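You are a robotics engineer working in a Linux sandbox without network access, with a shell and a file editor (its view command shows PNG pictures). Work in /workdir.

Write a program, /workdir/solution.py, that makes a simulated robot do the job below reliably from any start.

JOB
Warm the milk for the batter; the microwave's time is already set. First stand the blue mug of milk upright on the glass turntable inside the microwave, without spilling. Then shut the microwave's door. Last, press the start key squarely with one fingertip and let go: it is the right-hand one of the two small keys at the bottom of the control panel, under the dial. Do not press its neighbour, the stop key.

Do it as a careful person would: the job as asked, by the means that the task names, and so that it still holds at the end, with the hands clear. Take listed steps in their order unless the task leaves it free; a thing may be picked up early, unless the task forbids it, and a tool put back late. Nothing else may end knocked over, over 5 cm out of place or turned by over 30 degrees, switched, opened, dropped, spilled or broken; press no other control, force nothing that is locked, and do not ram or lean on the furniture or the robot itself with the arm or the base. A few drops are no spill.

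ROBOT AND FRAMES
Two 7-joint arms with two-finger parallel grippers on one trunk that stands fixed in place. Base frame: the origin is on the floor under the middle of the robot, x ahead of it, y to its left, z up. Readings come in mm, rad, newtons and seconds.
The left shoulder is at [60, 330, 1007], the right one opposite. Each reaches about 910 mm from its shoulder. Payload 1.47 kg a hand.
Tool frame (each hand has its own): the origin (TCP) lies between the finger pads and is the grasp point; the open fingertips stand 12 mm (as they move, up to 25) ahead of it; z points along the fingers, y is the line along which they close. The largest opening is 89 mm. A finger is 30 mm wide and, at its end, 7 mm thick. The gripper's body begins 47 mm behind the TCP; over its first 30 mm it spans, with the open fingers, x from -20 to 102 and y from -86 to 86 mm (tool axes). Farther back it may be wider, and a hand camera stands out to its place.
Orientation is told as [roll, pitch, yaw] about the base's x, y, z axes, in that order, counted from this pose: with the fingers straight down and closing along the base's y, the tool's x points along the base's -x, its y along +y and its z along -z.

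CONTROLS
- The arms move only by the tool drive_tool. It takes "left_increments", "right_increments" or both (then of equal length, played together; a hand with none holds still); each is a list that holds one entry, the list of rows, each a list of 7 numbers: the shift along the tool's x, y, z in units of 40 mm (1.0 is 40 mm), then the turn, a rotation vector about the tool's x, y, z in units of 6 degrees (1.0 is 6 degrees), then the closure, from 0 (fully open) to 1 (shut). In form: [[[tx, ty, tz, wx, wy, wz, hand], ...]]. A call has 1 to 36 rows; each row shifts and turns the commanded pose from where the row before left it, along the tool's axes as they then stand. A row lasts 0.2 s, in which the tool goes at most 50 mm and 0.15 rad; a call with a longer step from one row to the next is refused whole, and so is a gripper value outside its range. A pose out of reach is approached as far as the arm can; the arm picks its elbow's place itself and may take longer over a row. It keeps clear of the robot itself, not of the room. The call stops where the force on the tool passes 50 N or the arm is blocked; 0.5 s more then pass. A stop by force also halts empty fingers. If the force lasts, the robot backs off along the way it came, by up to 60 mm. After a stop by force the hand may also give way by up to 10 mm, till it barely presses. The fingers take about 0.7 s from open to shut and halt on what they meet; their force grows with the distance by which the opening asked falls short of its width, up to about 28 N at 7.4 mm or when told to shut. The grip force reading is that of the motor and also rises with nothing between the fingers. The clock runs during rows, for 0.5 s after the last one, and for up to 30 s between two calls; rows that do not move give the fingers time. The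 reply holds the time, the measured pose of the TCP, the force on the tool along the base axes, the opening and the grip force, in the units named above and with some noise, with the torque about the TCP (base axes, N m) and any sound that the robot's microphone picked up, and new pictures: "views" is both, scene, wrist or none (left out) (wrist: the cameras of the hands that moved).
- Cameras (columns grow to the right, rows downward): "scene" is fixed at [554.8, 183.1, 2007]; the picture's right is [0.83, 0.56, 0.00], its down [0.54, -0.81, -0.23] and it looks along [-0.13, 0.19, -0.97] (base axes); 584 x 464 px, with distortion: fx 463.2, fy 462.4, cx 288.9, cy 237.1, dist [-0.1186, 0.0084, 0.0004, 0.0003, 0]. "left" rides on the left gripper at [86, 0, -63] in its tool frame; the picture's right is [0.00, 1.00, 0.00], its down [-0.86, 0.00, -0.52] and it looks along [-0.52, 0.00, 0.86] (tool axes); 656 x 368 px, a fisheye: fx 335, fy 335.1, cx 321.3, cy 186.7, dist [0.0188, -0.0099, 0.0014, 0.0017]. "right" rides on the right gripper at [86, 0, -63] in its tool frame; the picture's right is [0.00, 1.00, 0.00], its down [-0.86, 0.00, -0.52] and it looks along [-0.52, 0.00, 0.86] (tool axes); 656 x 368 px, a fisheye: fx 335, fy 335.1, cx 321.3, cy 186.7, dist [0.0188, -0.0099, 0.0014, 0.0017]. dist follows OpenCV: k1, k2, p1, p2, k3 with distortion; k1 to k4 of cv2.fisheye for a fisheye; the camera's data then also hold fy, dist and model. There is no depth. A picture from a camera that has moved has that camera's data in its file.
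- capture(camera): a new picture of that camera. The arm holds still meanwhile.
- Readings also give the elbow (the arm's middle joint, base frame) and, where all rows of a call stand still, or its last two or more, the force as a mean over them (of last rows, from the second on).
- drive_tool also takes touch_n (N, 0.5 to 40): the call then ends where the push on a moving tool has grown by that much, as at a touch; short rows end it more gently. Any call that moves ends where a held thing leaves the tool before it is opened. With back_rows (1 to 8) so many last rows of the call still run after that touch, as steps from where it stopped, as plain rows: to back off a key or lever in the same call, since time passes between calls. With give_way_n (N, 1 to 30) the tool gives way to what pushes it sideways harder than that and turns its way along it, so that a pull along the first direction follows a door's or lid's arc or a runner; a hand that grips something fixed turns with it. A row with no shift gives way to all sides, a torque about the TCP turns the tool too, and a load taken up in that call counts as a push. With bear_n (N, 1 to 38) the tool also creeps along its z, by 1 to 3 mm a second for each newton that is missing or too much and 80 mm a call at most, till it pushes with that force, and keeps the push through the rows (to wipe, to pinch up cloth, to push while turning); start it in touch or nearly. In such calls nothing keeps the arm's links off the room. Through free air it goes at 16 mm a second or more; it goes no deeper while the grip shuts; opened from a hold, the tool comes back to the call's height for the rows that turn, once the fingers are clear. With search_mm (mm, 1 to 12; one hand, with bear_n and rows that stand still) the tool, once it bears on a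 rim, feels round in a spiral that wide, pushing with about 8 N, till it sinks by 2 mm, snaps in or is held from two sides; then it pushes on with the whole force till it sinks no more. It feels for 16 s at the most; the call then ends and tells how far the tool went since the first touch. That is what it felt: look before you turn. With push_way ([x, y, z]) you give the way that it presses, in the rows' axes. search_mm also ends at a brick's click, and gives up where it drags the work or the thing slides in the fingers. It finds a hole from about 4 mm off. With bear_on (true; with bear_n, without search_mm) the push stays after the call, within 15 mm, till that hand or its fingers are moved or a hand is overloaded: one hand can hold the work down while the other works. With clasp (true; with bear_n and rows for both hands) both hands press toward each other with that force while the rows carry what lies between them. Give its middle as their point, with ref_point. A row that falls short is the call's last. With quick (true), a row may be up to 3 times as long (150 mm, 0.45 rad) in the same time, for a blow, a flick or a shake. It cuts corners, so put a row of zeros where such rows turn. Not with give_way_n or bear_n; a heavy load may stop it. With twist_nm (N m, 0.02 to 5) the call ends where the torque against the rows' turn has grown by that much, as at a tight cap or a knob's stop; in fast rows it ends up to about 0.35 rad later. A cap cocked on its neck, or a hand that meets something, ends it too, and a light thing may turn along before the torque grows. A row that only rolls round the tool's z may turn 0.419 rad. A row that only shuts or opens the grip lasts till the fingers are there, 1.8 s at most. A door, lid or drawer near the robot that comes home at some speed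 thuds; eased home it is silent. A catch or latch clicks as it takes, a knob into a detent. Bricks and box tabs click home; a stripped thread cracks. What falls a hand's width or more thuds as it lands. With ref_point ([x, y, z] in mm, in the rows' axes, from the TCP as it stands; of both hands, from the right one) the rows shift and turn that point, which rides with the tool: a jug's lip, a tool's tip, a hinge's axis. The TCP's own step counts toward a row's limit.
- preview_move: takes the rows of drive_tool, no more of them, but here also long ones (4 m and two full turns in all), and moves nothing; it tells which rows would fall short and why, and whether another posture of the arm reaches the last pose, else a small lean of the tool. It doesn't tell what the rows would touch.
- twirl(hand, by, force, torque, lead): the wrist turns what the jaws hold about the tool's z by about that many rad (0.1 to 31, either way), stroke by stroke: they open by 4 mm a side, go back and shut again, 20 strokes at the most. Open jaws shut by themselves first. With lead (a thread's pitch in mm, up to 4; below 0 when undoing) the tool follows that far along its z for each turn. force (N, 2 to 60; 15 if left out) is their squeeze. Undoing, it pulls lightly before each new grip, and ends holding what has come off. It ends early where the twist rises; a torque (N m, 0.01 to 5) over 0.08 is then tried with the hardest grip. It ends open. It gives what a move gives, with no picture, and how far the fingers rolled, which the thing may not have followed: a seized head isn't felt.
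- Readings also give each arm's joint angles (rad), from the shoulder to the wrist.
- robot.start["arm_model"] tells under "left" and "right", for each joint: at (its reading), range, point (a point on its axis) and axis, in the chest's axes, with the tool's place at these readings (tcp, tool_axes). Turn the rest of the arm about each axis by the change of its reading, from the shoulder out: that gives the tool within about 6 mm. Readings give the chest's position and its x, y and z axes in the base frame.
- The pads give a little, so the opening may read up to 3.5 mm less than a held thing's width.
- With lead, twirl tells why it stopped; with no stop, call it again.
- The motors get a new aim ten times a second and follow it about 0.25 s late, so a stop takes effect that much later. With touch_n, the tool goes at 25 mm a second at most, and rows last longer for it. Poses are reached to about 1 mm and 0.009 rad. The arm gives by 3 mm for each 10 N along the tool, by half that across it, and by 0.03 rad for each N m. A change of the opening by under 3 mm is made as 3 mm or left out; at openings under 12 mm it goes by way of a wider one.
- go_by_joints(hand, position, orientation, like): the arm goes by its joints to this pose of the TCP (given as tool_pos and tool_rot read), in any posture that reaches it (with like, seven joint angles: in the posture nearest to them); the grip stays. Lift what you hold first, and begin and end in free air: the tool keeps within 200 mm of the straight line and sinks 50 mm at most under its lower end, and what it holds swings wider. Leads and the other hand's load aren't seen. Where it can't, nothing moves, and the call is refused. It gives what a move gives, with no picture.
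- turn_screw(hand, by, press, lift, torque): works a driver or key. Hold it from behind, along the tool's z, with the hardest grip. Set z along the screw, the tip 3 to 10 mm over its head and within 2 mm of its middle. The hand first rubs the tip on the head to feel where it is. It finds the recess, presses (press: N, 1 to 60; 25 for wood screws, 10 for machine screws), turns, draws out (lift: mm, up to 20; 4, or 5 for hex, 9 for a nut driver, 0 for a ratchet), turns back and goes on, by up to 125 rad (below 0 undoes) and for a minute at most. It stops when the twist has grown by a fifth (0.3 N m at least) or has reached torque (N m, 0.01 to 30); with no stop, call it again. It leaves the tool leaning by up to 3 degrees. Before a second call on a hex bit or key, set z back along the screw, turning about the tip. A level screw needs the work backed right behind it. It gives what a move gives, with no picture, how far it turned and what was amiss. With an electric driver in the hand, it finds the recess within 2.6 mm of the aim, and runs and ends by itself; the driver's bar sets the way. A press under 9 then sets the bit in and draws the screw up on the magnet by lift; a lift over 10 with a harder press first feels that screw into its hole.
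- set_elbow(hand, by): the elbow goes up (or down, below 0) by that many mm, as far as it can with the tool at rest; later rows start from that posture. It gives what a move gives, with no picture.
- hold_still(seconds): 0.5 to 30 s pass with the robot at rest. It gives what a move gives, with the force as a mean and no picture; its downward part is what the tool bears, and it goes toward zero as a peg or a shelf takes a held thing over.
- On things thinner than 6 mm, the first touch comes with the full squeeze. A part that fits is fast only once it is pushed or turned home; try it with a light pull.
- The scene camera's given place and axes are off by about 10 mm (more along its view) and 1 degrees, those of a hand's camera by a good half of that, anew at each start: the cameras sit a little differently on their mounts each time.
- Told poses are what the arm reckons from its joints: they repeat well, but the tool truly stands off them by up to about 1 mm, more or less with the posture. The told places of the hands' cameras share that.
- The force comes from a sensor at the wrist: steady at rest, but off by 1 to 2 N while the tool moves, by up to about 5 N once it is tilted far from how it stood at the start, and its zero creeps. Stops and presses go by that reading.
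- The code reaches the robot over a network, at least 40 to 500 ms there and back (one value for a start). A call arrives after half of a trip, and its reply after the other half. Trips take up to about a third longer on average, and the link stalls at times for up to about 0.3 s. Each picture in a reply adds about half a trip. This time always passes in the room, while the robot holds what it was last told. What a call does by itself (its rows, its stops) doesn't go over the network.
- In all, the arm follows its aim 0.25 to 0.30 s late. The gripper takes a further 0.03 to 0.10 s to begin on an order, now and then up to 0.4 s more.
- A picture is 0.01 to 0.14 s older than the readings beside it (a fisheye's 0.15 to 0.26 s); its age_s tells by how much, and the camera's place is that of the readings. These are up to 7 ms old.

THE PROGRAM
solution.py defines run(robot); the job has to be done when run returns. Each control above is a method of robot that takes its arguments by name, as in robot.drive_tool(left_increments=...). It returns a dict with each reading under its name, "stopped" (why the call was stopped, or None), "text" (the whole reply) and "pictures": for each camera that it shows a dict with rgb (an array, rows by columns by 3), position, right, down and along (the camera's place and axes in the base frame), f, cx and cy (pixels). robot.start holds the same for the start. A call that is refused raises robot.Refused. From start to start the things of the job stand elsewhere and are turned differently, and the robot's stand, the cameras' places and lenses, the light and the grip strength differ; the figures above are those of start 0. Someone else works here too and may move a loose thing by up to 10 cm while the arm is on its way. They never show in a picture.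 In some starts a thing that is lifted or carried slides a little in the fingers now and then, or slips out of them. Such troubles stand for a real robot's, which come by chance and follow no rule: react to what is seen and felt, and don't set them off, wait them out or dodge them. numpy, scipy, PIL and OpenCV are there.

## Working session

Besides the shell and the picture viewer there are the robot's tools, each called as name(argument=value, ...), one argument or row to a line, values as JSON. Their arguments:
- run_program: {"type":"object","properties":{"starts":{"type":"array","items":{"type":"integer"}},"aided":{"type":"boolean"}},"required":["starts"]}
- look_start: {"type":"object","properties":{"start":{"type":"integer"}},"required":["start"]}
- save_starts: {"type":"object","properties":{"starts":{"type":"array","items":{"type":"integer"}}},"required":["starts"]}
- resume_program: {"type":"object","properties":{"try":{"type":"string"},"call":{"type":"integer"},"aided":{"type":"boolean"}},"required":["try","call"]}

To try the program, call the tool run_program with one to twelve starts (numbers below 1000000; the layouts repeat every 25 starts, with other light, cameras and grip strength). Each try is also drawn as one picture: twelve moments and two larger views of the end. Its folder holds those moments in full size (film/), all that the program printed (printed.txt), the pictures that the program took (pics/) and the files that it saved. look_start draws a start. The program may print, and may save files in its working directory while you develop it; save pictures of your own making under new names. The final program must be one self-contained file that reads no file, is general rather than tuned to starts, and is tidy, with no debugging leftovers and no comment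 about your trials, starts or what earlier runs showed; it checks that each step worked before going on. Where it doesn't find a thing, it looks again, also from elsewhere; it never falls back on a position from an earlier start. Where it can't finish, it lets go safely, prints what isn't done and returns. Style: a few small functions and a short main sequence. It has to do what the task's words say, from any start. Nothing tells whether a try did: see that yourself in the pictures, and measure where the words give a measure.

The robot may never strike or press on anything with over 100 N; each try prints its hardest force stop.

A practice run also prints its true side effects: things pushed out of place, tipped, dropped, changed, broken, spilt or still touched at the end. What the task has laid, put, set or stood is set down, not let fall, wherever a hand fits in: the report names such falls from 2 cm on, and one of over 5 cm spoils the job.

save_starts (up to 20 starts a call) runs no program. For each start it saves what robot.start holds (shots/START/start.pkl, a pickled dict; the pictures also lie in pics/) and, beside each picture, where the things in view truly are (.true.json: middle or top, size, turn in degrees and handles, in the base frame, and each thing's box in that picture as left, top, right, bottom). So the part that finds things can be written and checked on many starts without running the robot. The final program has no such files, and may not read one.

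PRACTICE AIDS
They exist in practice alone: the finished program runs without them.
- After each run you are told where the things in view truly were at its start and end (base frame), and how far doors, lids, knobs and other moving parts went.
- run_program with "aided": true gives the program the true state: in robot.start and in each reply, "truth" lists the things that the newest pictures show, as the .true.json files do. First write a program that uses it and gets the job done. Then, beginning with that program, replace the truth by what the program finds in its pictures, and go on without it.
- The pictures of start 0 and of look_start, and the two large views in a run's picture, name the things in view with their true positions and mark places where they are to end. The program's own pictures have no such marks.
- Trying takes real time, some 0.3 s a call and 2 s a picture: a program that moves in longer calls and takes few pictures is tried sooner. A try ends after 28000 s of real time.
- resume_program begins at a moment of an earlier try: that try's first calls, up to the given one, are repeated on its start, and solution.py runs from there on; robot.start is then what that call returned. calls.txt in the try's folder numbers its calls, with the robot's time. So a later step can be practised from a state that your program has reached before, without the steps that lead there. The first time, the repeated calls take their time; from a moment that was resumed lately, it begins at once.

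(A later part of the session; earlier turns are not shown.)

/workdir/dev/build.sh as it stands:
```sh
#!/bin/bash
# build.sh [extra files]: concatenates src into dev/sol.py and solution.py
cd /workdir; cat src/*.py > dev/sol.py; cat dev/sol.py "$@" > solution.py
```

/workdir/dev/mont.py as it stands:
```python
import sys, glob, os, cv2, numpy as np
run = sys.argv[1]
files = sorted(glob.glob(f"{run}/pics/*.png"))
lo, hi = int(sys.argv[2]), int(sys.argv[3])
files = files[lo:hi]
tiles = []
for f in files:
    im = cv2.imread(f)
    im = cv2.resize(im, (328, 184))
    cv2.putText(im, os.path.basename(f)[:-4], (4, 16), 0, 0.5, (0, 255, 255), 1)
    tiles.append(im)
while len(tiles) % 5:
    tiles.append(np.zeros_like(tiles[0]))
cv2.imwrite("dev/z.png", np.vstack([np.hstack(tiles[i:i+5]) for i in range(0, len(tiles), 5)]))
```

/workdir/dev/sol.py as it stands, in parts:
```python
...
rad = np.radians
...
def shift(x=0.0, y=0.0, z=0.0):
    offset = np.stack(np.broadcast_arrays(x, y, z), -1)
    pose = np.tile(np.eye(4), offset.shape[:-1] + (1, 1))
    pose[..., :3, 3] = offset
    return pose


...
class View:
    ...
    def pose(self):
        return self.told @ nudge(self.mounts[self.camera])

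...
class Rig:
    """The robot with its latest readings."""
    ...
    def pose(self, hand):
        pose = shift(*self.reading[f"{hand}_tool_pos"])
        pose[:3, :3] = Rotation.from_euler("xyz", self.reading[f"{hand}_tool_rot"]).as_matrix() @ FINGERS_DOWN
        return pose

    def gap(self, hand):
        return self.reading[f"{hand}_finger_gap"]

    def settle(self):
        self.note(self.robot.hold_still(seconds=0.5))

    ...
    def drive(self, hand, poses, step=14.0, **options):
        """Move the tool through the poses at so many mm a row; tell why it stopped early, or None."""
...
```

run_program(
  starts=[7024,7025,7026,7027,7028,7029,7030,7031,7032,7033,7034,7035],
)

```text
start 7024: the program ran to its end; ended at 368 s after 139 calls; force stops 0; side effects: none; picture: runs/039_start7024/film.png
truly, at the start (base frame, mm): mug middle [444.0, -344.0, 957.0], turned 6.0 degrees; microwave plate top [696.0, 214.0, 962.0], turned -89.0 degrees; microwave door middle [311.0, 421.0, 1061.0], turned to 100.0 degrees (shut 0.0, open 100.0); microwave start button middle [504.0, -48.0, 959.0], slid to -0.0 (shut 0.0, open 2.0); microwave stop button middle [503.0, -4.0, 959.0], slid to -0.0 (shut 0.0, open 2.0); microwave time dial middle [495.0, -26.0, 1067.0], turned to 30.0 degrees (shut 0.0, open 330.0)
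truly, at the end (base frame, mm): mug middle [670.0, 201.0, 1009.0], turned 169.0 degrees; microwave door middle [515.0, 219.0, 1061.0], turned to -0.0 degrees (shut 0.0, open 100.0); microwave start button middle [504.0, -48.0, 959.0], slid to -0.0 (shut 0.0, open 2.0); microwave stop button middle [503.0, -4.0, 959.0], slid to -0.0 (shut 0.0, open 2.0); microwave time dial middle [495.0, -26.0, 1067.0], turned to 30.0 degrees (shut 0.0, open 330.0); stand mixer beater middle [627.0, -315.0, 1036.0], turned to -0.0 degrees (shut 0.0, open 180.0); mixer bowl middle [628.0, -333.0, 1026.0], turned -89.0 degrees; stand mixer head middle [708.0, -313.0, 1196.0], turned to -0.0 degrees (shut 0.0, open 50.0)
truly, parts that move: microwave door turns from 0 (shut) to 100 (open) degrees: 100 at the start, -0 to 100 on the way, -0 at the end; microwave start button slides from 0 (shut) to 2 (open) mm: -0 at the start, -0 to 2 on the way, -0 at the end; microwave stop button slides from 0 (shut) to 2 (open) mm: -0 at the start, -0 to -0 on the way, -0 at the end; microwave time dial turns from 0 (shut) to 330 (open) degrees: 30 at the start, 30 to 30 on the way, 30 at the end; stand mixer head turns from 0 (shut) to 50 (open) degrees: -0 at the start, -0 to -0 on the way, -0 at the end; microwave turntable turns from 0 (shut) to 90 (open) degrees: 0 at the start, 0 to 225.4 on the way, 225.4 at the end; stand mixer beater turns from 0 (shut) to 180 (open) degrees: -0 at the start, -0 to -0 on the way, -0 at the end; top kitchen unit drawer slides from 0 (shut) to 475 (open) mm: 0 at the start, 0 to 0 on the way, 0 at the end

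start 7025: the program ran to its end; ended at 289 s after 114 calls; force stops 0; side effects: none; picture: runs/039_start7025/film.png
truly, at the start (base frame, mm): mug middle [802.0, 262.0, 957.0], turned -21.0 degrees; microwave plate top [609.0, 787.0, 962.0], turned -43.0 degrees; microwave door middle [194.0, 652.0, 1061.0], turned to 100.0 degrees (shut 0.0, open 100.0); microwave start button middle [665.0, 467.0, 959.0], slid to -0.0 (shut 0.0, open 2.0); microwave stop button middle [633.0, 497.0, 959.0], slid to -0.0 (shut 0.0, open 2.0); microwave time dial middle [643.0, 475.0, 1067.0], turned to 30.0 degrees (shut 0.0, open 330.0); microwave turntable middle [609.0, 787.0, 958.0], turned to 0.0 degrees (shut 0.0, open 90.0)
truly, at the end (base frame, mm): mug middle [619.0, 802.0, 1009.0], turned 52.0 degrees; microwave door middle [481.0, 660.0, 1061.0], turned to -0.0 degrees (shut 0.0, open 100.0); microwave start button middle [665.0, 467.0, 959.0], slid to -0.0 (shut 0.0, open 2.0); microwave stop button middle [633.0, 497.0, 959.0], slid to -0.0 (shut 0.0, open 2.0); microwave time dial middle [643.0, 475.0, 1067.0], turned to 30.0 degrees (shut 0.0, open 330.0); stand mixer beater middle [944.0, 371.0, 1036.0], turned to -0.0 degrees (shut 0.0, open 180.0); mixer bowl middle [957.0, 359.0, 1026.0], turned -43.0 degrees; microwave turntable middle [609.0, 787.0, 958.0], turned to 384.8 degrees (shut 0.0, open 90.0); stand mixer head middle [998.0, 431.0, 1196.0], turned to -0.0 degrees (shut 0.0, open 50.0)
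truly, parts that move: microwave door turns from 0 (shut) to 100 (open) degrees: 100 at the start, -0 to 100 on the way, -0 at the end; microwave start button slides from 0 (shut) to 2 (open) mm: -0 at the start, -0 to 2 on the way, -0 at the end; microwave stop button slides from 0 (shut) to 2 (open) mm: -0 at the start, -0 to -0 on the way, -0 at the end; microwave time dial turns from 0 (shut) to 330 (open) degrees: 30 at the start, 30 to 30 on the way, 30 at the end; microwave turntable turns from 0 (shut) to 90 (open) degrees: 0 at the start, 0 to 384.8 on the way, 384.8 at the end; stand mixer beater turns from 0 (shut) to 180 (open) degrees: -0 at the start, -0 to -0 on the way, -0 at the end; stand mixer head turns from 0 (shut) to 50 (open) degrees: -0 at the start, -0 to -0 on the way, -0 at the end; top kitchen unit drawer slides from 0 (shut) to 475 (open) mm: 0 at the start, 0 to 0 on the way, 0 at the end

start 7026: the program ran to its end; ended at 387 s after 152 calls; force stops 0; side effects: none; picture: runs/039_start7026/film.png
truly, at the start (base frame, mm): mug middle [223.0, -683.0, 957.0], turned 20.0 degrees; microwave plate top [708.0, -636.0, 962.0], turned -142.0 degrees; microwave door middle [639.0, -204.0, 1061.0], turned to 100.0 degrees (shut 0.0, open 100.0); microwave start button middle [383.0, -641.0, 959.0], slid to -0.0 (shut 0.0, open 2.0); microwave stop button middle [418.0, -614.0, 959.0], slid to -0.0 (shut 0.0, open 2.0); microwave time dial middle [395.0, -621.0, 1067.0], turned to 30.0 degrees (shut 0.0, open 330.0)
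truly, at the end (base frame, mm): mug middle [701.0, -637.0, 1009.0], turned 39.0 degrees; microwave plate top [708.0, -636.0, 962.0], turned -65.0 degrees; microwave door middle [603.0, -489.0, 1061.0], turned to -0.0 degrees (shut 0.0, open 100.0); microwave start button middle [383.0, -641.0, 959.0], slid to -0.0 (shut 0.0, open 2.0); microwave stop button middle [418.0, -614.0, 959.0], slid to -0.0 (shut 0.0, open 2.0); microwave time dial middle [395.0, -621.0, 1067.0], turned to 30.0 degrees (shut 0.0, open 330.0); stand mixer beater middle [245.0, -901.0, 1036.0], turned to -0.0 degrees (shut 0.0, open 180.0); mixer bowl middle [231.0, -913.0, 1026.0], turned -142.0 degrees; stand mixer head middle [295.0, -965.0, 1196.0], turned to -0.0 degrees (shut 0.0, open 50.0); microwave turntable middle [708.0, -636.0, 958.0], turned to 436.9 degrees (shut 0.0, open 90.0)
truly, parts that move: microwave door turns from 0 (shut) to 100 (open) degrees: 100 at the start, -0 to 100 on the way, -0 at the end; microwave start button slides from 0 (shut) to 2 (open) mm: -0 at the start, -0 to 1.5 on the way, -0 at the end; microwave stop button slides from 0 (shut) to 2 (open) mm: -0 at the start, -0 to -0 on the way, -0 at the end; microwave time dial turns from 0 (shut) to 330 (open) degrees: 30 at the start, 30 to 30 on the way, 30 at the end; stand mixer beater turns from 0 (shut) to 180 (open) degrees: -0 at the start, -0 to -0 on the way, -0 at the end; stand mixer head turns from 0 (shut) to 50 (open) degrees: -0 at the start, -0 to -0 on the way, -0 at the end; top kitchen unit drawer slides from 0 (shut) to 475 (open) mm: 0 at the start, 0 to 0 on the way, 0 at the end; second kitchen unit drawer slides from 0 (shut) to 475 (open) mm: 0 at the start, 0 to 0 on the way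, 0 at the end

start 7027: the program ran to its end; ended at 364 s after 171 calls; force stops 0; side effects: mug tipped; spilled 21 ml or g; something was spilt; picture: runs/039_start7027/film.png
truly, at the start (base frame, mm): mug middle [638.0, 105.0, 957.0], turned -170.0 degrees; microwave plate top [869.0, 304.0, 962.0], turned -83.0 degrees; microwave door middle [466.0, 471.0, 1061.0], turned to 100.0 degrees (shut 0.0, open 100.0); microwave start button middle [704.0, 24.0, 959.0], slid to -0.0 (shut 0.0, open 2.0); microwave stop button middle [699.0, 68.0, 959.0], slid to -0.0 (shut 0.0, open 2.0)
truly, at the end (base frame, mm): mug middle [669.0, 268.0, 978.0], turned -7.0 degrees; microwave plate top [869.0, 304.0, 962.0], turned -84.0 degrees; microwave door middle [466.0, 471.0, 1061.0], turned to 100.0 degrees (shut 0.0, open 100.0); microwave start button middle [704.0, 24.0, 959.0], slid to -0.0 (shut 0.0, open 2.0); microwave stop button middle [699.0, 68.0, 959.0], slid to -0.0 (shut 0.0, open 2.0); microwave time dial middle [693.0, 45.0, 1067.0], turned to 30.0 degrees (shut 0.0, open 330.0); microwave turntable middle [869.0, 304.0, 958.0], turned to -1.2 degrees (shut 0.0, open 90.0)
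truly, parts that move: microwave door turns from 0 (shut) to 100 (open) degrees: 100 at the start, 100 to 100 on the way, 100 at the end; microwave start button slides from 0 (shut) to 2 (open) mm: -0 at the start, -0 to -0 on the way, -0 at the end; microwave stop button slides from 0 (shut) to 2 (open) mm: -0 at the start, -0 to -0 on the way, -0 at the end; microwave time dial turns from 0 (shut) to 330 (open) degrees: 30 at the start, 30 to 30 on the way, 30 at the end; microwave turntable turns from 0 (shut) to 90 (open) degrees: 0 at the start, -1.2 to 0 on the way, -1.2 at the end; stand mixer beater turns from 0 (shut) to 180 (open) degrees: -0 at the start, -0 to -0 on the way, -0 at the end; stand mixer head turns from 0 (shut) to 50 (open) degrees: -0 at the start, -0 to -0 on the way, -0 at the end; top kitchen unit drawer slides from 0 (shut) to 475 (open) mm: 0 at the start, 0 to 0 on the way, 0 at the end
Not done: standing the mug on the turntable, shutting the door, pressing the start key; the mug was not seen standing.

start 7028: the program ran to its end; ended at 374 s after 154 calls; force stops 0; side effects: none; picture: runs/039_start7028/film.png
truly, at the start (base frame, mm): mug middle [726.0, -357.0, 957.0], turned -72.0 degrees; microwave plate top [951.0, 144.0, 962.0], turned -86.0 degrees; microwave door middle [557.0, 332.0, 1061.0], turned to 100.0 degrees (shut 0.0, open 100.0); microwave start button middle [772.0, -126.0, 959.0], slid to -0.0 (shut 0.0, open 2.0); microwave stop button middle [769.0, -82.0, 959.0], slid to -0.0 (shut 0.0, open 2.0)
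truly, at the end (base frame, mm): mug middle [947.0, 136.0, 1009.0], turned -9.0 degrees; microwave door middle [771.0, 141.0, 1061.0], turned to -0.0 degrees (shut 0.0, open 100.0); microwave start button middle [772.0, -126.0, 959.0], slid to -0.0 (shut 0.0, open 2.0); microwave stop button middle [769.0, -82.0, 959.0], slid to -0.0 (shut 0.0, open 2.0); microwave time dial middle [761.0, -105.0, 1067.0], turned to 30.0 degrees (shut 0.0, open 330.0); microwave turntable middle [951.0, 144.0, 958.0], turned to 392.0 degrees (shut 0.0, open 90.0); stand mixer beater middle [908.0, -387.0, 1036.0], turned to -0.0 degrees (shut 0.0, open 180.0); mixer bowl middle [909.0, -406.0, 1026.0], turned -86.0 degrees
truly, parts that move: microwave door turns from 0 (shut) to 100 (open) degrees: 100 at the start, -0 to 100 on the way, -0 at the end; microwave start button slides from 0 (shut) to 2 (open) mm: -0 at the start, -0 to 1.8 on the way, -0 at the end; microwave stop button slides from 0 (shut) to 2 (open) mm: -0 at the start, -0 to -0 on the way, -0 at the end; microwave time dial turns from 0 (shut) to 330 (open) degrees: 30 at the start, 30 to 30 on the way, 30 at the end; stand mixer beater turns from 0 (shut) to 180 (open) degrees: -0 at the start, -0 to -0 on the way, -0 at the end; stand mixer head turns from 0 (shut) to 50 (open) degrees: -0 at the start, -0 to -0 on the way, -0 at the end; top kitchen unit drawer slides from 0 (shut) to 475 (open) mm: 0 at the start, 0 to 0 on the way, 0 at the end; second kitchen unit drawer slides from 0 (shut) to 475 (open) mm: 0 at the start, 0 to 0 on the way, 0 at the end

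start 7029: the program ran to its end; ended at 203 s after 85 calls; force stops 0; side effects: none; picture: runs/039_start7029/film.png
truly, at the start (base frame, mm): mug middle [366.0, 65.0, 957.0], turned -42.0 degrees; microwave plate top [647.0, 192.0, 962.0], turned -91.0 degrees; microwave door middle [270.0, 413.0, 1061.0], turned to 100.0 degrees (shut 0.0, open 100.0); microwave start button middle [446.0, -62.0, 959.0], slid to -0.0 (shut 0.0, open 2.0); microwave stop button middle [446.0, -18.0, 959.0], slid to -0.0 (shut 0.0, open 2.0); microwave time dial middle [437.0, -40.0, 1067.0], turned to 30.0 degrees (shut 0.0, open 330.0); stand mixer beater middle [559.0, -334.0, 1036.0], turned to -0.0 degrees (shut 0.0, open 180.0); stand mixer head middle [640.0, -335.0, 1196.0], turned to -0.0 degrees (shut 0.0, open 50.0); mixer bowl middle [559.0, -352.0, 1026.0], turned -91.0 degrees; microwave turntable middle [647.0, 192.0, 958.0], turned to 0.0 degrees (shut 0.0, open 90.0)
truly, at the end (base frame, mm): mug middle [644.0, 191.0, 1009.0], turned -27.0 degrees; microwave plate top [647.0, 192.0, 962.0], turned -91.0 degrees; microwave door middle [270.0, 413.0, 1061.0], turned to 100.0 degrees (shut 0.0, open 100.0); microwave start button middle [446.0, -62.0, 959.0], slid to -0.0 (shut 0.0, open 2.0); microwave stop button middle [446.0, -18.0, 959.0], slid to -0.0 (shut 0.0, open 2.0); microwave time dial middle [437.0, -40.0, 1067.0], turned to 30.0 degrees (shut 0.0, open 330.0); microwave turntable middle [647.0, 192.0, 958.0], turned to -0.0 degrees (shut 0.0, open 90.0)
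truly, parts that move: microwave door turns from 0 (shut) to 100 (open) degrees: 100 at the start, 100 to 100 on the way, 100 at the end; microwave start button slides from 0 (shut) to 2 (open) mm: -0 at the start, -0 to -0 on the way, -0 at the end; microwave stop button slides from 0 (shut) to 2 (open) mm: -0 at the start, -0 to -0 on the way, -0 at the end; microwave time dial turns from 0 (shut) to 330 (open) degrees: 30 at the start, 30 to 30 on the way, 30 at the end; stand mixer beater turns from 0 (shut) to 180 (open) degrees: -0 at the start, -0 to -0 on the way, -0 at the end; stand mixer head turns from 0 (shut) to 50 (open) degrees: -0 at the start, -0 to -0 on the way, -0 at the end; microwave turntable turns from 0 (shut) to 90 (open) degrees: 0 at the start, 0 to 0 on the way, -0 at the end
Not done: shutting the door, pressing the start key; the robot's shoulder stands in the door's swing.

start 7030: the program ran to its end; ended at 489 s after 228 calls; force stops 0; side effects: none; picture: runs/039_start7030/film.png
truly, at the start (base frame, mm): mug middle [259.0, -761.0, 957.0], turned 66.0 degrees; microwave plate top [818.0, -545.0, 962.0], turned -134.0 degrees; microwave door middle [690.0, -127.0, 1061.0], turned to 100.0 degrees (shut 0.0, open 100.0); microwave start button middle [497.0, -595.0, 959.0], slid to -0.0 (shut 0.0, open 2.0); microwave stop button middle [527.0, -564.0, 959.0], slid to -0.0 (shut 0.0, open 2.0)
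truly, at the end (base frame, mm): mug middle [791.0, -536.0, 1009.0], turned 69.0 degrees; microwave plate top [818.0, -545.0, 962.0], turned -91.0 degrees; microwave door middle [693.0, -414.0, 1061.0], turned to -0.0 degrees (shut 0.0, open 100.0); microwave start button middle [497.0, -595.0, 959.0], slid to -0.0 (shut 0.0, open 2.0); microwave stop button middle [527.0, -564.0, 959.0], slid to -0.0 (shut 0.0, open 2.0); microwave time dial middle [506.0, -573.0, 1067.0], turned to 30.0 degrees (shut 0.0, open 330.0); stand mixer beater middle [396.0, -872.0, 1036.0], turned to -0.0 degrees (shut 0.0, open 180.0); mixer bowl middle [384.0, -885.0, 1026.0], turned -134.0 degrees; stand mixer head middle [455.0, -928.0, 1196.0], turned to -0.0 degrees (shut 0.0, open 50.0)
truly, parts that move: microwave door turns from 0 (shut) to 100 (open) degrees: 100 at the start, -0 to 100 on the way, -0 at the end; microwave start button slides from 0 (shut) to 2 (open) mm: -0 at the start, -0 to 1.9 on the way, -0 at the end; microwave stop button slides from 0 (shut) to 2 (open) mm: -0 at the start, -0 to -0 on the way, -0 at the end; stand mixer head turns from 0 (shut) to 50 (open) degrees: -0 at the start, -0 to -0 on the way, -0 at the end; stand mixer beater turns from 0 (shut) to 180 (open) degrees: -0 at the start, -0 to -0 on the way, -0 at the end; microwave time dial turns from 0 (shut) to 330 (open) degrees: 30 at the start, 30 to 30 on the way, 30 at the end; top kitchen unit drawer slides from 0 (shut) to 475 (open) mm: 0 at the start, 0 to 0 on the way, 0 at the end; second kitchen unit drawer slides from 0 (shut) to 475 (open) mm: 0 at the start, 0 to 0 on the way, 0 at the end

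start 7031: the program ran to its end; ended at 431 s after 169 calls; force stops 0; side effects: none; picture: runs/039_start7031/film.png
truly, at the start (base frame, mm): mug middle [219.0, -792.0, 957.0], turned -138.0 degrees; microwave plate top [784.0, -607.0, 962.0], turned -138.0 degrees; microwave door middle [687.0, -180.0, 1061.0], turned to 100.0 degrees (shut 0.0, open 100.0); microwave start button middle [461.0, -634.0, 959.0], slid to -0.0 (shut 0.0, open 2.0); microwave stop button middle [493.0, -604.0, 959.0], slid to -0.0 (shut 0.0, open 2.0); stand mixer beater middle [340.0, -902.0, 1036.0], turned to -0.0 degrees (shut 0.0, open 180.0); mixer bowl middle [327.0, -915.0, 1026.0], turned -138.0 degrees; stand mixer head middle [395.0, -962.0, 1196.0], turned to -0.0 degrees (shut 0.0, open 50.0); microwave time dial middle [471.0, -612.0, 1067.0], turned to 30.0 degrees (shut 0.0, open 330.0)
truly, at the end (base frame, mm): mug middle [791.0, -589.0, 1009.0], turned 38.0 degrees; microwave plate top [784.0, -607.0, 962.0], turned -32.0 degrees; microwave door middle [669.0, -467.0, 1061.0], turned to -0.0 degrees (shut 0.0, open 100.0); microwave start button middle [461.0, -634.0, 959.0], slid to -0.0 (shut 0.0, open 2.0); microwave stop button middle [493.0, -604.0, 959.0], slid to -0.0 (shut 0.0, open 2.0); microwave time dial middle [471.0, -612.0, 1067.0], turned to 30.0 degrees (shut 0.0, open 330.0); stand mixer beater middle [340.0, -902.0, 1036.0], turned to -0.0 degrees (shut 0.0, open 180.0); mixer bowl middle [327.0, -915.0, 1026.0], turned -138.0 degrees
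truly, parts that move: microwave door turns from 0 (shut) to 100 (open) degrees: 100 at the start, -0 to 100 on the way, -0 at the end; microwave start button slides from 0 (shut) to 2 (open) mm: -0 at the start, -0 to 1.5 on the way, -0 at the end; microwave stop button slides from 0 (shut) to 2 (open) mm: -0 at the start, -0 to -0 on the way, -0 at the end; stand mixer beater turns from 0 (shut) to 180 (open) degrees: -0 at the start, -0 to -0 on the way, -0 at the end; stand mixer head turns from 0 (shut) to 50 (open) degrees: -0 at the start, -0 to -0 on the way, -0 at the end; microwave time dial turns from 0 (shut) to 330 (open) degrees: 30 at the start, 30 to 30 on the way, 30 at the end; stand mixer speed dial turns from 0 (shut) to 120 (open) degrees: 0 at the start, 0 to 0 on the way, 0 at the end; top kitchen unit drawer slides from 0 (shut) to 475 (open) mm: 0 at the start, 0 to 0 on the way, 0 at the end

start 7032: the program ran to its end; ended at 370 s after 148 calls; force stops 0; side effects: none; picture: runs/039_start7032/film.png
truly, at the start (base frame, mm): mug middle [701.0, -237.0, 957.0], turned 167.0 degrees; microwave plate top [956.0, 197.0, 962.0], turned -87.0 degrees; microwave door middle [563.0, 388.0, 1061.0], turned to 100.0 degrees (shut 0.0, open 100.0); microwave start button middle [775.0, -73.0, 959.0], slid to -0.0 (shut 0.0, open 2.0); microwave stop button middle [772.0, -29.0, 959.0], slid to -0.0 (shut 0.0, open 2.0)
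truly, at the end (base frame, mm): mug middle [957.0, 192.0, 1009.0], turned 9.0 degrees; microwave door middle [775.0, 195.0, 1061.0], turned to -0.0 degrees (shut 0.0, open 100.0); microwave start button middle [775.0, -73.0, 959.0], slid to -0.0 (shut 0.0, open 2.0); microwave stop button middle [772.0, -29.0, 959.0], slid to -0.0 (shut 0.0, open 2.0); microwave time dial middle [764.0, -51.0, 1067.0], turned to 30.0 degrees (shut 0.0, open 330.0); stand mixer beater middle [909.0, -334.0, 1036.0], turned to -0.0 degrees (shut 0.0, open 180.0); mixer bowl middle [910.0, -353.0, 1026.0], turned -87.0 degrees
truly, parts that move: microwave door turns from 0 (shut) to 100 (open) degrees: 100 at the start, -0 to 100 on the way, -0 at the end; microwave start button slides from 0 (shut) to 2 (open) mm: -0 at the start, -0 to 2 on the way, -0 at the end; microwave stop button slides from 0 (shut) to 2 (open) mm: -0 at the start, -0 to -0 on the way, -0 at the end; microwave time dial turns from 0 (shut) to 330 (open) degrees: 30 at the start, 30 to 30 on the way, 30 at the end; stand mixer beater turns from 0 (shut) to 180 (open) degrees: -0 at the start, -0 to -0 on the way, -0 at the end; stand mixer head turns from 0 (shut) to 50 (open) degrees: -0 at the start, -0 to -0 on the way, -0 at the end; top kitchen unit drawer slides from 0 (shut) to 475 (open) mm: 0 at the start, 0 to 0 on the way, 0 at the end; second kitchen unit drawer slides from 0 (shut) to 475 (open) mm: 0 at the start, 0 to 0 on the way, 0 at the end

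start 7033: the program ran to its end; ended at 364 s after 149 calls; force stops 0; side effects: none; picture: runs/039_start7033/film.png
truly, at the start (base frame, mm): mug middle [428.0, -541.0, 957.0], turned 48.0 degrees; microwave plate top [769.0, -631.0, 962.0], turned -138.0 degrees; microwave door middle [672.0, -205.0, 1061.0], turned to 100.0 degrees (shut 0.0, open 100.0); microwave start button middle [445.0, -658.0, 959.0], slid to -0.0 (shut 0.0, open 2.0); microwave stop button middle [478.0, -629.0, 959.0], slid to -0.0 (shut 0.0, open 2.0); microwave time dial middle [455.0, -637.0, 1067.0], turned to 30.0 degrees (shut 0.0, open 330.0)
truly, at the end (base frame, mm): mug middle [767.0, -623.0, 1009.0], turned 62.0 degrees; microwave plate top [769.0, -631.0, 962.0], turned -86.0 degrees; microwave door middle [654.0, -492.0, 1061.0], turned to -0.0 degrees (shut 0.0, open 100.0); microwave start button middle [445.0, -658.0, 959.0], slid to -0.0 (shut 0.0, open 2.0); microwave stop button middle [478.0, -629.0, 959.0], slid to -0.0 (shut 0.0, open 2.0); microwave time dial middle [455.0, -637.0, 1067.0], turned to 30.0 degrees (shut 0.0, open 330.0); stand mixer beater middle [325.0, -927.0, 1036.0], turned to -0.0 degrees (shut 0.0, open 180.0); mixer bowl middle [311.0, -939.0, 1026.0], turned -138.0 degrees; stand mixer head middle [379.0, -987.0, 1196.0], turned to -0.0 degrees (shut 0.0, open 50.0)
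truly, parts that move: microwave door turns from 0 (shut) to 100 (open) degrees: 100 at the start, -0 to 100 on the way, -0 at the end; microwave start button slides from 0 (shut) to 2 (open) mm: -0 at the start, -0 to 2 on the way, -0 at the end; microwave stop button slides from 0 (shut) to 2 (open) mm: -0 at the start, -0 to -0 on the way, -0 at the end; microwave time dial turns from 0 (shut) to 330 (open) degrees: 30 at the start, 30 to 30 on the way, 30 at the end; stand mixer beater turns from 0 (shut) to 180 (open) degrees: -0 at the start, -0 to -0 on the way, -0 at the end; top kitchen unit drawer slides from 0 (shut) to 475 (open) mm: 0 at the start, 0 to 0 on the way, 0 at the end; microwave turntable turns from 0 (shut) to 90 (open) degrees: 0 at the start, 0 to 198.3 on the way, 198.3 at the end; stand mixer head turns from 0 (shut) to 50 (open) degrees: -0 at the start, -0 to -0 on the way, -0 at the end

start 7034: the program ran to its end; ended at 435 s after 165 calls; force stops 0; side effects: none; picture: runs/039_start7034/film.png
truly, at the start (base frame, mm): mug middle [678.0, -393.0, 957.0], turned -14.0 degrees; microwave plate top [929.0, 151.0, 962.0], turned -89.0 degrees; microwave door middle [543.0, 357.0, 1061.0], turned to 100.0 degrees (shut 0.0, open 100.0); microwave start button middle [738.0, -111.0, 959.0], slid to -0.0 (shut 0.0, open 2.0); microwave stop button middle [737.0, -67.0, 959.0], slid to -0.0 (shut 0.0, open 2.0)
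truly, at the end (base frame, mm): mug middle [924.0, 165.0, 1009.0], turned 56.0 degrees; microwave door middle [748.0, 156.0, 1061.0], turned to -0.0 degrees (shut 0.0, open 100.0); microwave start button middle [738.0, -111.0, 959.0], slid to -0.0 (shut 0.0, open 2.0); microwave stop button middle [737.0, -67.0, 959.0], slid to -0.0 (shut 0.0, open 2.0); microwave time dial middle [728.0, -89.0, 1067.0], turned to 30.0 degrees (shut 0.0, open 330.0); stand mixer beater middle [862.0, -378.0, 1036.0], turned to -0.0 degrees (shut 0.0, open 180.0); mixer bowl middle [862.0, -396.0, 1026.0], turned -89.0 degrees; stand mixer head middle [943.0, -376.0, 1196.0], turned to -0.0 degrees (shut 0.0, open 50.0); microwave turntable middle [929.0, 151.0, 958.0], turned to 412.2 degrees (shut 0.0, open 90.0)
truly, parts that move: microwave door turns from 0 (shut) to 100 (open) degrees: 100 at the start, -0 to 100 on the way, -0 at the end; microwave start button slides from 0 (shut) to 2 (open) mm: -0 at the start, -0 to 1.3 on the way, -0 at the end; microwave stop button slides from 0 (shut) to 2 (open) mm: -0 at the start, -0 to -0 on the way, -0 at the end; microwave time dial turns from 0 (shut) to 330 (open) degrees: 30 at the start, 30 to 30 on the way, 30 at the end; stand mixer beater turns from 0 (shut) to 180 (open) degrees: -0 at the start, -0 to -0 on the way, -0 at the end; stand mixer head turns from 0 (shut) to 50 (open) degrees: -0 at the start, -0 to -0 on the way, -0 at the end; top kitchen unit drawer slides from 0 (shut) to 475 (open) mm: 0 at the start, 0 to 0 on the way, 0 at the end; second kitchen unit drawer slides from 0 (shut) to 475 (open) mm: 0 at the start, 0 to 0 on the way, 0 at the end

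start 7035: the program ran to its end; ended at 383 s after 166 calls; force stops 0; side effects: none; picture: runs/039_start7035/film.png
truly, at the start (base frame, mm): mug middle [488.0, 177.0, 957.0], turned -173.0 degrees; microwave plate top [749.0, 305.0, 962.0], turned -84.0 degrees; microwave door middle [349.0, 480.0, 1061.0], turned to 100.0 degrees (shut 0.0, open 100.0); microwave start button middle [579.0, 28.0, 959.0], slid to -0.0 (shut 0.0, open 2.0); microwave stop button middle [575.0, 72.0, 959.0], slid to -0.0 (shut 0.0, open 2.0); microwave time dial middle [568.0, 49.0, 1067.0], turned to 30.0 degrees (shut 0.0, open 330.0); stand mixer beater middle [724.0, -228.0, 1036.0], turned to -0.0 degrees (shut 0.0, open 180.0); mixer bowl middle [726.0, -246.0, 1026.0], turned -84.0 degrees
truly, at the end (base frame, mm): mug middle [754.0, 316.0, 1009.0], turned 29.0 degrees; microwave plate top [749.0, 305.0, 962.0], turned -47.0 degrees; microwave door middle [569.0, 295.0, 1061.0], turned to -0.0 degrees (shut 0.0, open 100.0); microwave start button middle [579.0, 28.0, 959.0], slid to -0.0 (shut 0.0, open 2.0); microwave stop button middle [575.0, 72.0, 959.0], slid to -0.0 (shut 0.0, open 2.0); microwave time dial middle [568.0, 49.0, 1067.0], turned to 30.0 degrees (shut 0.0, open 330.0); stand mixer beater middle [724.0, -228.0, 1036.0], turned to -0.0 degrees (shut 0.0, open 180.0); mixer bowl middle [726.0, -246.0, 1026.0], turned -84.0 degrees; microwave turntable middle [749.0, 305.0, 958.0], turned to 397.0 degrees (shut 0.0, open 90.0); stand mixer head middle [804.0, -220.0, 1196.0], turned to -0.0 degrees (shut 0.0, open 50.0)
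truly, parts that move: microwave door turns from 0 (shut) to 100 (open) degrees: 100 at the start, -0 to 100 on the way, -0 at the end; microwave start button slides from 0 (shut) to 2 (open) mm: -0 at the start, -0 to 1.6 on the way, -0 at the end; microwave stop button slides from 0 (shut) to 2 (open) mm: -0 at the start, -0 to -0 on the way, -0 at the end; microwave time dial turns from 0 (shut) to 330 (open) degrees: 30 at the start, 30 to 30 on the way, 30 at the end; stand mixer beater turns from 0 (shut) to 180 (open) degrees: -0 at the start, -0 to -0 on the way, -0 at the end; stand mixer head turns from 0 (shut) to 50 (open) degrees: -0 at the start, -0 to -0 on the way, -0 at the end; microwave turntable turns from 0 (shut) to 90 (open) degrees: 0 at the start, 0 to 397 on the way, 397 at the end; top kitchen unit drawer slides from 0 (shut) to 475 (open) mm: 0 at the start, 0 to 0 on the way, 0 at the end
```

```bash
cd /workdir; python3 dev/mont.py runs/039_start7027 3 400; awk '{printf "%s %s %s; ", $1,$2,substr($4,1,2)}' runs/039_start7027/calls.txt | cut -c700-
```

```text
59 135.5 dr; 60 136.4 go; 61 138.6 dr; 62 140.8 dr; 63 141.8 go; 64 142.9 ho; 65 143.1 ca; 66 150.4 dr; 67 151.6 go; 68 154.5 dr; 69 157.9 dr; 70 159.2 go; 71 162.9 dr; 72 164.1 go; 73 167.6 dr; 74 168.8 go; 75 172.0 dr; 76 173.1 go; 77 175.7 dr; 78 176.8 go; 79 179.3 dr; 80 180.5 go; 81 181.7 ho; 82 181.8 ca; 83 187.4 dr; 84 188.6 ho; 85 190.2 dr; 86 192.5 dr; 87 193.6 ho; 88 195.5 dr; 89 196.6 ho; 90 198.5 dr; 91 199.6 ho; 92 200.8 ho; 93 200.9 ca; 94 203.6 dr; 95 204.8 ho; 96 206.0 ho; 97 206.1 ca; 98 209.6 dr; 99 211.7 dr; 100 215.1 dr; 101 217.2 dr; 102 219.1 dr; 103 221.8 dr; 104 223.5 go; 105 224.6 ho; 106 224.8 ca; 107 228.3 ho; 108 228.5 ca; 109 233.0 dr; 110 234.2 ho; 111 234.3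 ca; 112 239.3 dr; 113 240.3 go; 114 241.4 ho; 115 241.6 ca; 116 246.7 dr; 117 249.4 dr; 118 252.1 dr; 119 253.3 go; 120 256.0 dr; 121 257.2 go; 122 261.3 dr; 123 265.4 dr; 124 266.4 go; 125 267.6 ho; 126 267.7 ca; 127 272.8 dr; 128 274.0 go; 129 275.9 dr; 130 277.1 go; 131 279.1 dr; 132 280.2 go; 133 281.4 ho; 134 281.5 ca; 135 286.6 dr; 136 289.1 dr; 137 291.6 dr; 138 292.5 go; 139 293.7 ho; 140 293.8 ca; 141 299.3 dr; 142 301.6 dr; 143 302.6 go; 144 303.7 ho; 145 303.9 ca; 146 309.3 dr; 147 311.4 dr; 148 313.7 dr; 149 314.7 go; 150 316.0 ho; 151 316.2 ca; 152 323.7 dr; 153 324.8 go; 154 327.7 dr; 155 328.6 go; 156 331.5 dr; 157 332.7 go; 158 337.2 dr; 159 339.9 dr; 160 342.5 dr; 161 345.2 dr; 162 346.3 go; 163 347.4 ho; 164 347.6 ca; 165 353.5 dr; 166 356.8 dr; 167 359.3 dr; 168 361.8 dr; 169 362.8 go; 170 363.9 ho; 171 364.1 ca; 
```

View /workdir/dev/z.png

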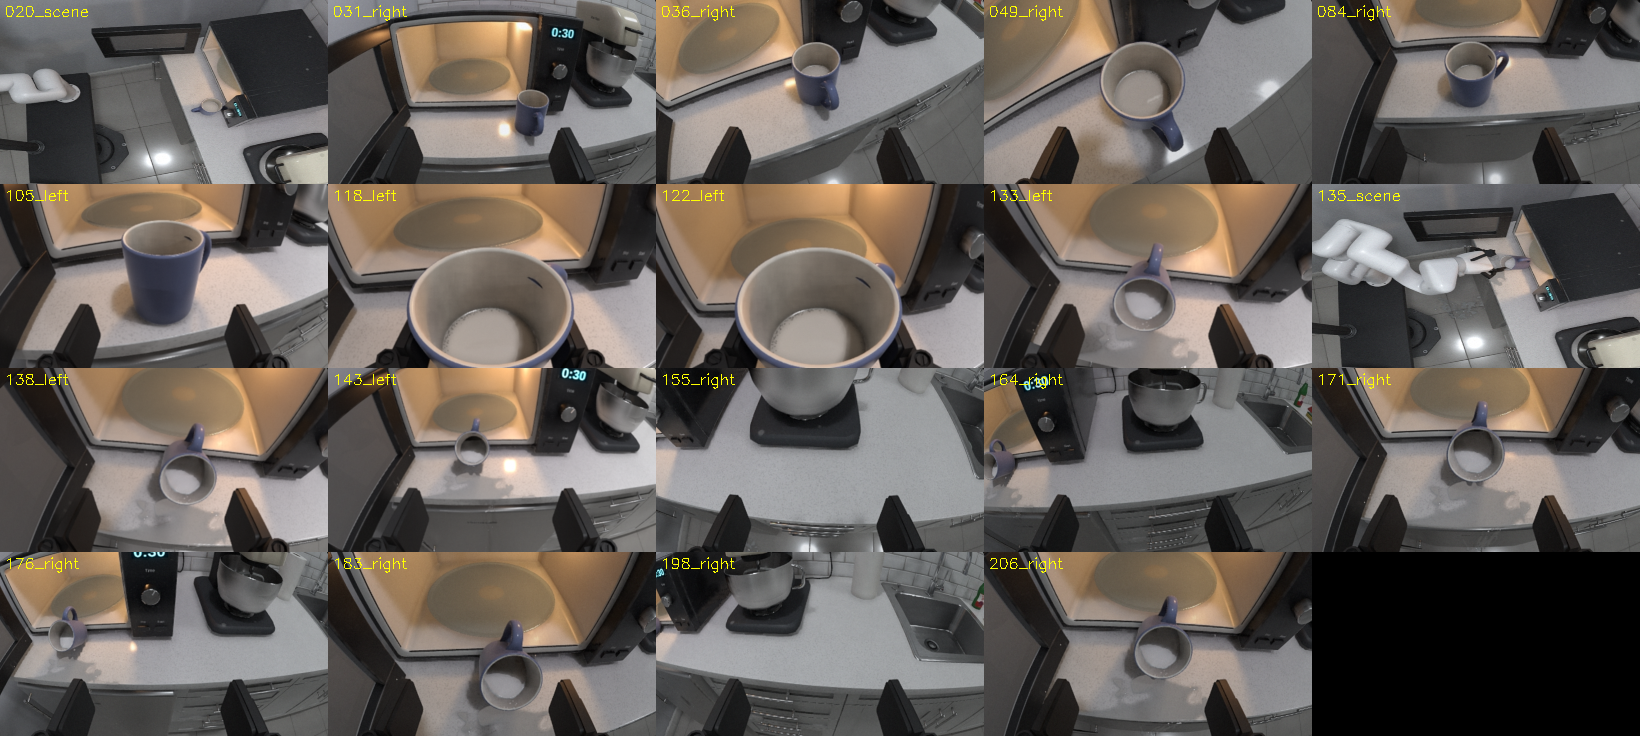

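```bash
cd /workdir; cat > dev/peek.py <<'E'
import pickle
def run(robot):
    open("peek.txt","w").write(robot.start["text"]+"\n---\n"+robot.hold_still(seconds=0.5)["text"])
    pickle.dump(robot.start, open("start.pkl","wb"))
    robot.capture(camera="left"); robot.capture(camera="scene")
E
cp dev/peek.py solution.py
```

```text
(no output)
```

resume_program(
  try="039_start7027",
  call=98,
)

```text
start 7027: the program ran to its end; ended at 211 s after 3 calls; force stops 0; side effects: mug tipped; spilled 21 ml or g; mug is still touched; something was spilt; picture: runs/040_start7027/film.png
truly, at the start (base frame, mm): mug middle [638.0, 105.0, 957.0], turned -170.0 degrees; microwave plate top [869.0, 304.0, 962.0], turned -83.0 degrees; microwave door middle [466.0, 471.0, 1061.0], turned to 100.0 degrees (shut 0.0, open 100.0); microwave start button middle [704.0, 24.0, 959.0], slid to -0.0 (shut 0.0, open 2.0); microwave stop button middle [699.0, 68.0, 959.0], slid to -0.0 (shut 0.0, open 2.0)
truly, at the end (base frame, mm): mug middle [669.0, 268.0, 978.0], turned -7.0 degrees; microwave plate top [869.0, 304.0, 962.0], turned -84.0 degrees; microwave door middle [466.0, 471.0, 1061.0], turned to 100.0 degrees (shut 0.0, open 100.0); microwave start button middle [704.0, 24.0, 959.0], slid to -0.0 (shut 0.0, open 2.0); microwave stop button middle [699.0, 68.0, 959.0], slid to -0.0 (shut 0.0, open 2.0); microwave turntable middle [869.0, 304.0, 958.0], turned to -1.2 degrees (shut 0.0, open 90.0); microwave time dial middle [693.0, 45.0, 1067.0], turned to 30.0 degrees (shut 0.0, open 330.0)
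truly, parts that move: microwave door turns from 0 (shut) to 100 (open) degrees: 100 at the start, 100 to 100 on the way, 100 at the end; microwave start button slides from 0 (shut) to 2 (open) mm: -0 at the start, -0 to -0 on the way, -0 at the end; microwave stop button slides from 0 (shut) to 2 (open) mm: -0 at the start, -0 to -0 on the way, -0 at the end; microwave time dial turns from 0 (shut) to 330 (open) degrees: 30 at the start, 30 to 30 on the way, 30 at the end; microwave turntable turns from 0 (shut) to 90 (open) degrees: 0 at the start, -1.2 to 0 on the way, -1.2 at the end; stand mixer beater turns from 0 (shut) to 180 (open) degrees: -0 at the start, -0 to -0 on the way, -0 at the end
```

resume_program(
  try="039_start7027",
  call=99,
)

```text
start 7027: the program ran to its end; ended at 214 s after 3 calls; force stops 0; side effects: mug is still touched; picture: runs/041_start7027/film.png
truly, at the start (base frame, mm): mug middle [638.0, 105.0, 957.0], turned -170.0 degrees; microwave plate top [869.0, 304.0, 962.0], turned -83.0 degrees; microwave door middle [466.0, 471.0, 1061.0], turned to 100.0 degrees (shut 0.0, open 100.0); microwave start button middle [704.0, 24.0, 959.0], slid to -0.0 (shut 0.0, open 2.0); microwave stop button middle [699.0, 68.0, 959.0], slid to -0.0 (shut 0.0, open 2.0)
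truly, at the end (base frame, mm): mug middle [701.0, 261.0, 1000.0], turned -53.0 degrees; microwave plate top [869.0, 304.0, 962.0], turned -85.0 degrees; microwave door middle [466.0, 471.0, 1061.0], turned to 100.0 degrees (shut 0.0, open 100.0); microwave start button middle [704.0, 24.0, 959.0], slid to -0.0 (shut 0.0, open 2.0); microwave stop button middle [699.0, 68.0, 959.0], slid to -0.0 (shut 0.0, open 2.0); microwave turntable middle [869.0, 304.0, 958.0], turned to -2.0 degrees (shut 0.0, open 90.0); microwave time dial middle [693.0, 45.0, 1067.0], turned to 30.0 degrees (shut 0.0, open 330.0)
truly, parts that move: microwave door turns from 0 (shut) to 100 (open) degrees: 100 at the start, 100 to 100 on the way, 100 at the end; microwave start button slides from 0 (shut) to 2 (open) mm: -0 at the start, -0 to -0 on the way, -0 at the end; microwave stop button slides from 0 (shut) to 2 (open) mm: -0 at the start, -0 to -0 on the way, -0 at the end; microwave turntable turns from 0 (shut) to 90 (open) degrees: -2 at the start, -2 to -2 on the way, -2 at the end; microwave time dial turns from 0 (shut) to 330 (open) degrees: 30 at the start, 30 to 30 on the way, 30 at the end
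```

resume_program(
  try="039_start7027",
  call=100,
)

```text
start 7027: the program ran to its end; ended at 217 s after 3 calls; force stops 0; side effects: mug tipped; spilled 21 ml or g; something was spilt; picture: runs/042_start7027/film.png
truly, at the start (base frame, mm): mug middle [638.0, 105.0, 957.0], turned -170.0 degrees; microwave plate top [869.0, 304.0, 962.0], turned -83.0 degrees; microwave door middle [466.0, 471.0, 1061.0], turned to 100.0 degrees (shut 0.0, open 100.0); microwave start button middle [704.0, 24.0, 959.0], slid to -0.0 (shut 0.0, open 2.0); microwave stop button middle [699.0, 68.0, 959.0], slid to -0.0 (shut 0.0, open 2.0)
truly, at the end (base frame, mm): mug middle [669.0, 268.0, 978.0], turned -7.0 degrees; microwave plate top [869.0, 304.0, 962.0], turned -84.0 degrees; microwave door middle [466.0, 471.0, 1061.0], turned to 100.0 degrees (shut 0.0, open 100.0); microwave start button middle [704.0, 24.0, 959.0], slid to -0.0 (shut 0.0, open 2.0); microwave stop button middle [699.0, 68.0, 959.0], slid to -0.0 (shut 0.0, open 2.0); microwave turntable middle [869.0, 304.0, 958.0], turned to -1.2 degrees (shut 0.0, open 90.0); microwave time dial middle [693.0, 45.0, 1067.0], turned to 30.0 degrees (shut 0.0, open 330.0)
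truly, parts that move: microwave door turns from 0 (shut) to 100 (open) degrees: 100 at the start, 100 to 100 on the way, 100 at the end; microwave start button slides from 0 (shut) to 2 (open) mm: -0 at the start, -0 to -0 on the way, -0 at the end; microwave stop button slides from 0 (shut) to 2 (open) mm: -0 at the start, -0 to -0 on the way, -0 at the end; microwave turntable turns from 0 (shut) to 90 (open) degrees: -1.2 at the start, -1.2 to -1.2 on the way, -1.2 at the end; microwave time dial turns from 0 (shut) to 330 (open) degrees: 30 at the start, 30 to 30 on the way, 30 at the end
```

```bash
cd /workdir; dev/build.sh; for r in runs/04[012]_*; do echo; echo $r; grep -vE "^(right|chest|left_joint|left_elbow|left joints)" $r/peek.txt; done; python3 - <<'E'
import glob,cv2,numpy as np
cv2.imwrite('/workdir/dev/z.png',np.hstack([cv2.resize(cv2.imread(f),(520,292)) for f in sorted(glob.glob('/workdir/runs/04[012]_*/pics/*left.png'))]))
E
```

```text
runs/040_start7027
t: 209.6
left_tool_pos: [714.5, 283.0, 1045.4]
left_tool_rot: [0.007, 1.402, -3.124]
left_contact_force: [1.7, -0.5, 1.2]
left_wrist_torque: [-0.01, 0.21, 0.05]
left_finger_gap: 0.0
left_finger_force: 22.5
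stopped in row 12 (left hand): the held thing left the tool; the commanded pose is now the measured one
---
t: 210.8
left_tool_pos: [714.3, 282.5, 1045.3]
left_tool_rot: [0.005, 1.402, -3.126]
left_contact_force: [1.9, -0.1, 1.0]
left_mean force: [1.8, -0.18, 1.2]
left_wrist_torque: [-0.01, 0.21, -0.01]
left_finger_gap: 0.0
left_finger_force: 23.3

runs/041_start7027
t: 212.1
left_tool_pos: [744.6, 286.6, 1075.6]
left_tool_rot: [0.077, 1.412, -3.063]
left_contact_force: [0.6, -0.1, 1.9]
left_mean force: [0.47, -0.1, 1.78]
left_wrist_torque: [-0.01, 0.3, -0.02]
left_finger_gap: 88.7
left_finger_force: 0.1
---
t: 213.2
left_tool_pos: [744.6, 286.6, 1075.5]
left_tool_rot: [0.077, 1.41, -3.065]
left_contact_force: [0.5, 0.0, 1.9]
left_mean force: [0.55, -0.07, 1.79]
left_wrist_torque: [-0.01, 0.31, -0.03]
left_finger_gap: 88.7
left_finger_force: 0.0

runs/042_start7027
t: 215.1
left_tool_pos: [650.5, 281.8, 1056.5]
left_tool_rot: [0.01, 1.402, -3.12]
left_contact_force: [1.8, 0.0, 0.8]
left_wrist_torque: [0.0, 0.18, -0.01]
left_finger_gap: 88.7
left_finger_force: 0.1
---
t: 216.3
left_tool_pos: [650.6, 282.0, 1056.4]
left_tool_rot: [0.009, 1.402, -3.12]
left_contact_force: [1.7, 0.1, 0.9]
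left_mean force: [1.79, 0.02, 0.88]
left_wrist_torque: [0.0, 0.18, -0.01]
left_finger_gap: 88.7
left_finger_force: 0.1
```

View /workdir/dev/z.png

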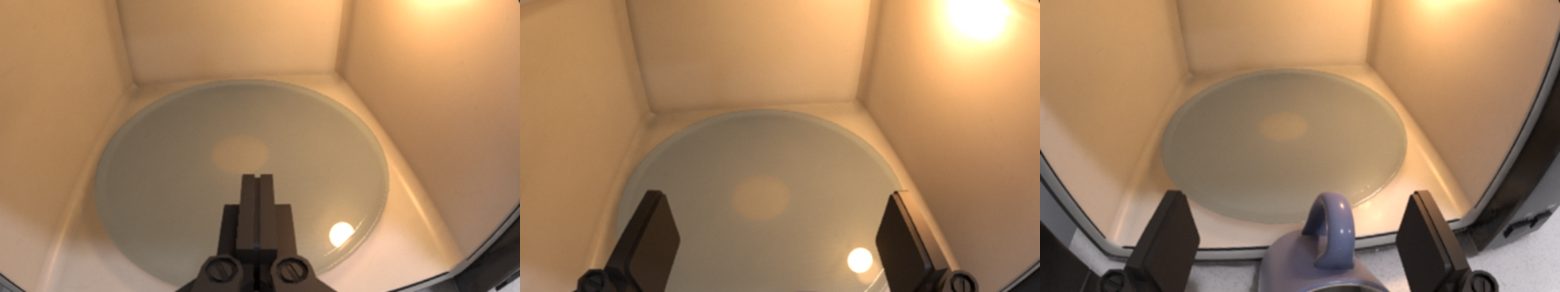

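```bash
cd /workdir; cat > dev/probe4.py <<'E'


def run(robot):
    rig=Rig(robot); h='left'; rig.closure[h]=1.0; out=[]
    def tell(tag,r=None):
        R=rig.reading
        m=[(t['centre'],t.get('tilt'),t.get('foot_top_z')) for t in robot.capture(camera='left').get('truth',[]) if t['name']=='mug']
        out.append(f"{tag} t {R['t']} {R[h+'_tool_pos']} F {R[h+'_contact_force']} gap {rig.gap(h)} {r and r[:70]} {m}")
    tell('start')
    way=np.array([np.cos(rad(7)),np.sin(rad(7)),-0.036])
    goal=shift(*(255*way))@rig.pose(h)
    for k in range(1):
        r=rig.drive(h,goal,5,touch_n=3); tell('in',r)
    for k in range(3):
        rig.settle(); tell('wait')
    print('\n'.join(out))
E
dev/build.sh dev/probe4.py
```

```text
(no output)
```

resume_program(
  try="039_start7027",
  call=97,
  aided=true,
)

```text
start 7027: the program ran to its end; ended at 216 s after 9 calls; force stops 0; side effects: spilled 14 ml or g; something was spilt; mug was let fall 4 cm into its place; picture: runs/043_start7027/film.png
truly, at the start (base frame, mm): mug middle [638.0, 105.0, 957.0], turned -170.0 degrees; microwave plate top [869.0, 304.0, 962.0], turned -83.0 degrees; microwave door middle [466.0, 471.0, 1061.0], turned to 100.0 degrees (shut 0.0, open 100.0); microwave start button middle [704.0, 24.0, 959.0], slid to -0.0 (shut 0.0, open 2.0); microwave stop button middle [699.0, 68.0, 959.0], slid to -0.0 (shut 0.0, open 2.0)
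truly, at the end (base frame, mm): mug middle [662.0, 254.0, 957.0], turned -40.0 degrees; microwave plate top [869.0, 304.0, 962.0], turned -83.0 degrees; microwave door middle [466.0, 471.0, 1061.0], turned to 100.0 degrees (shut 0.0, open 100.0); microwave start button middle [704.0, 24.0, 959.0], slid to -0.0 (shut 0.0, open 2.0); microwave stop button middle [699.0, 68.0, 959.0], slid to -0.0 (shut 0.0, open 2.0); microwave turntable middle [869.0, 304.0, 958.0], turned to 0.0 degrees (shut 0.0, open 90.0); microwave time dial middle [693.0, 45.0, 1067.0], turned to 30.0 degrees (shut 0.0, open 330.0)
truly, parts that move: microwave door turns from 0 (shut) to 100 (open) degrees: 100 at the start, 100 to 100 on the way, 100 at the end; microwave start button slides from 0 (shut) to 2 (open) mm: -0 at the start, -0 to -0 on the way, -0 at the end; microwave stop button slides from 0 (shut) to 2 (open) mm: -0 at the start, -0 to -0 on the way, -0 at the end; microwave time dial turns from 0 (shut) to 330 (open) degrees: 30 at the start, 30 to 30 on the way, 30 at the end; microwave turntable turns from 0 (shut) to 90 (open) degrees: 0 at the start, 0 to 0 on the way, 0 at the end; stand mixer beater turns from 0 (shut) to 180 (open) degrees: -0 at the start, -0 to -0 on the way, -0 at the end
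start t 206.1 [589.8, 255.1, 1045.6] F [1.6, 0.2, -3.1] gap 77.2 None [([606.0, 241.0, 1031.0], 0, [983.0, 1079.0])]
in t 211.3 [671.7, 264.0, 1045.0] F [1.7, -0.2, 1.2] gap 77.9 stopped in row 21 (left hand): the force on the tool changed by as muc [([662.0, 254.0, 957.0], 0, [910.0, 1005.0])]
wait t 212.7 [672.2, 264.6, 1043.8] F [1.6, 0.2, 1.0] gap 0.0 None [([662.0, 254.0, 957.0], 0, [910.0, 1005.0])]
wait t 214.0 [672.2, 264.6, 1043.7] F [1.6, 0.2, 1.1] gap 0.0 None [([662.0, 254.0, 957.0], 0, [910.0, 1005.0])]
wait t 215.4 [672.2, 264.6, 1043.8] F [1.7, 0.1, 1.1] gap 0.0 None [([662.0, 254.0, 957.0], 0, [910.0, 1005.0])]
```

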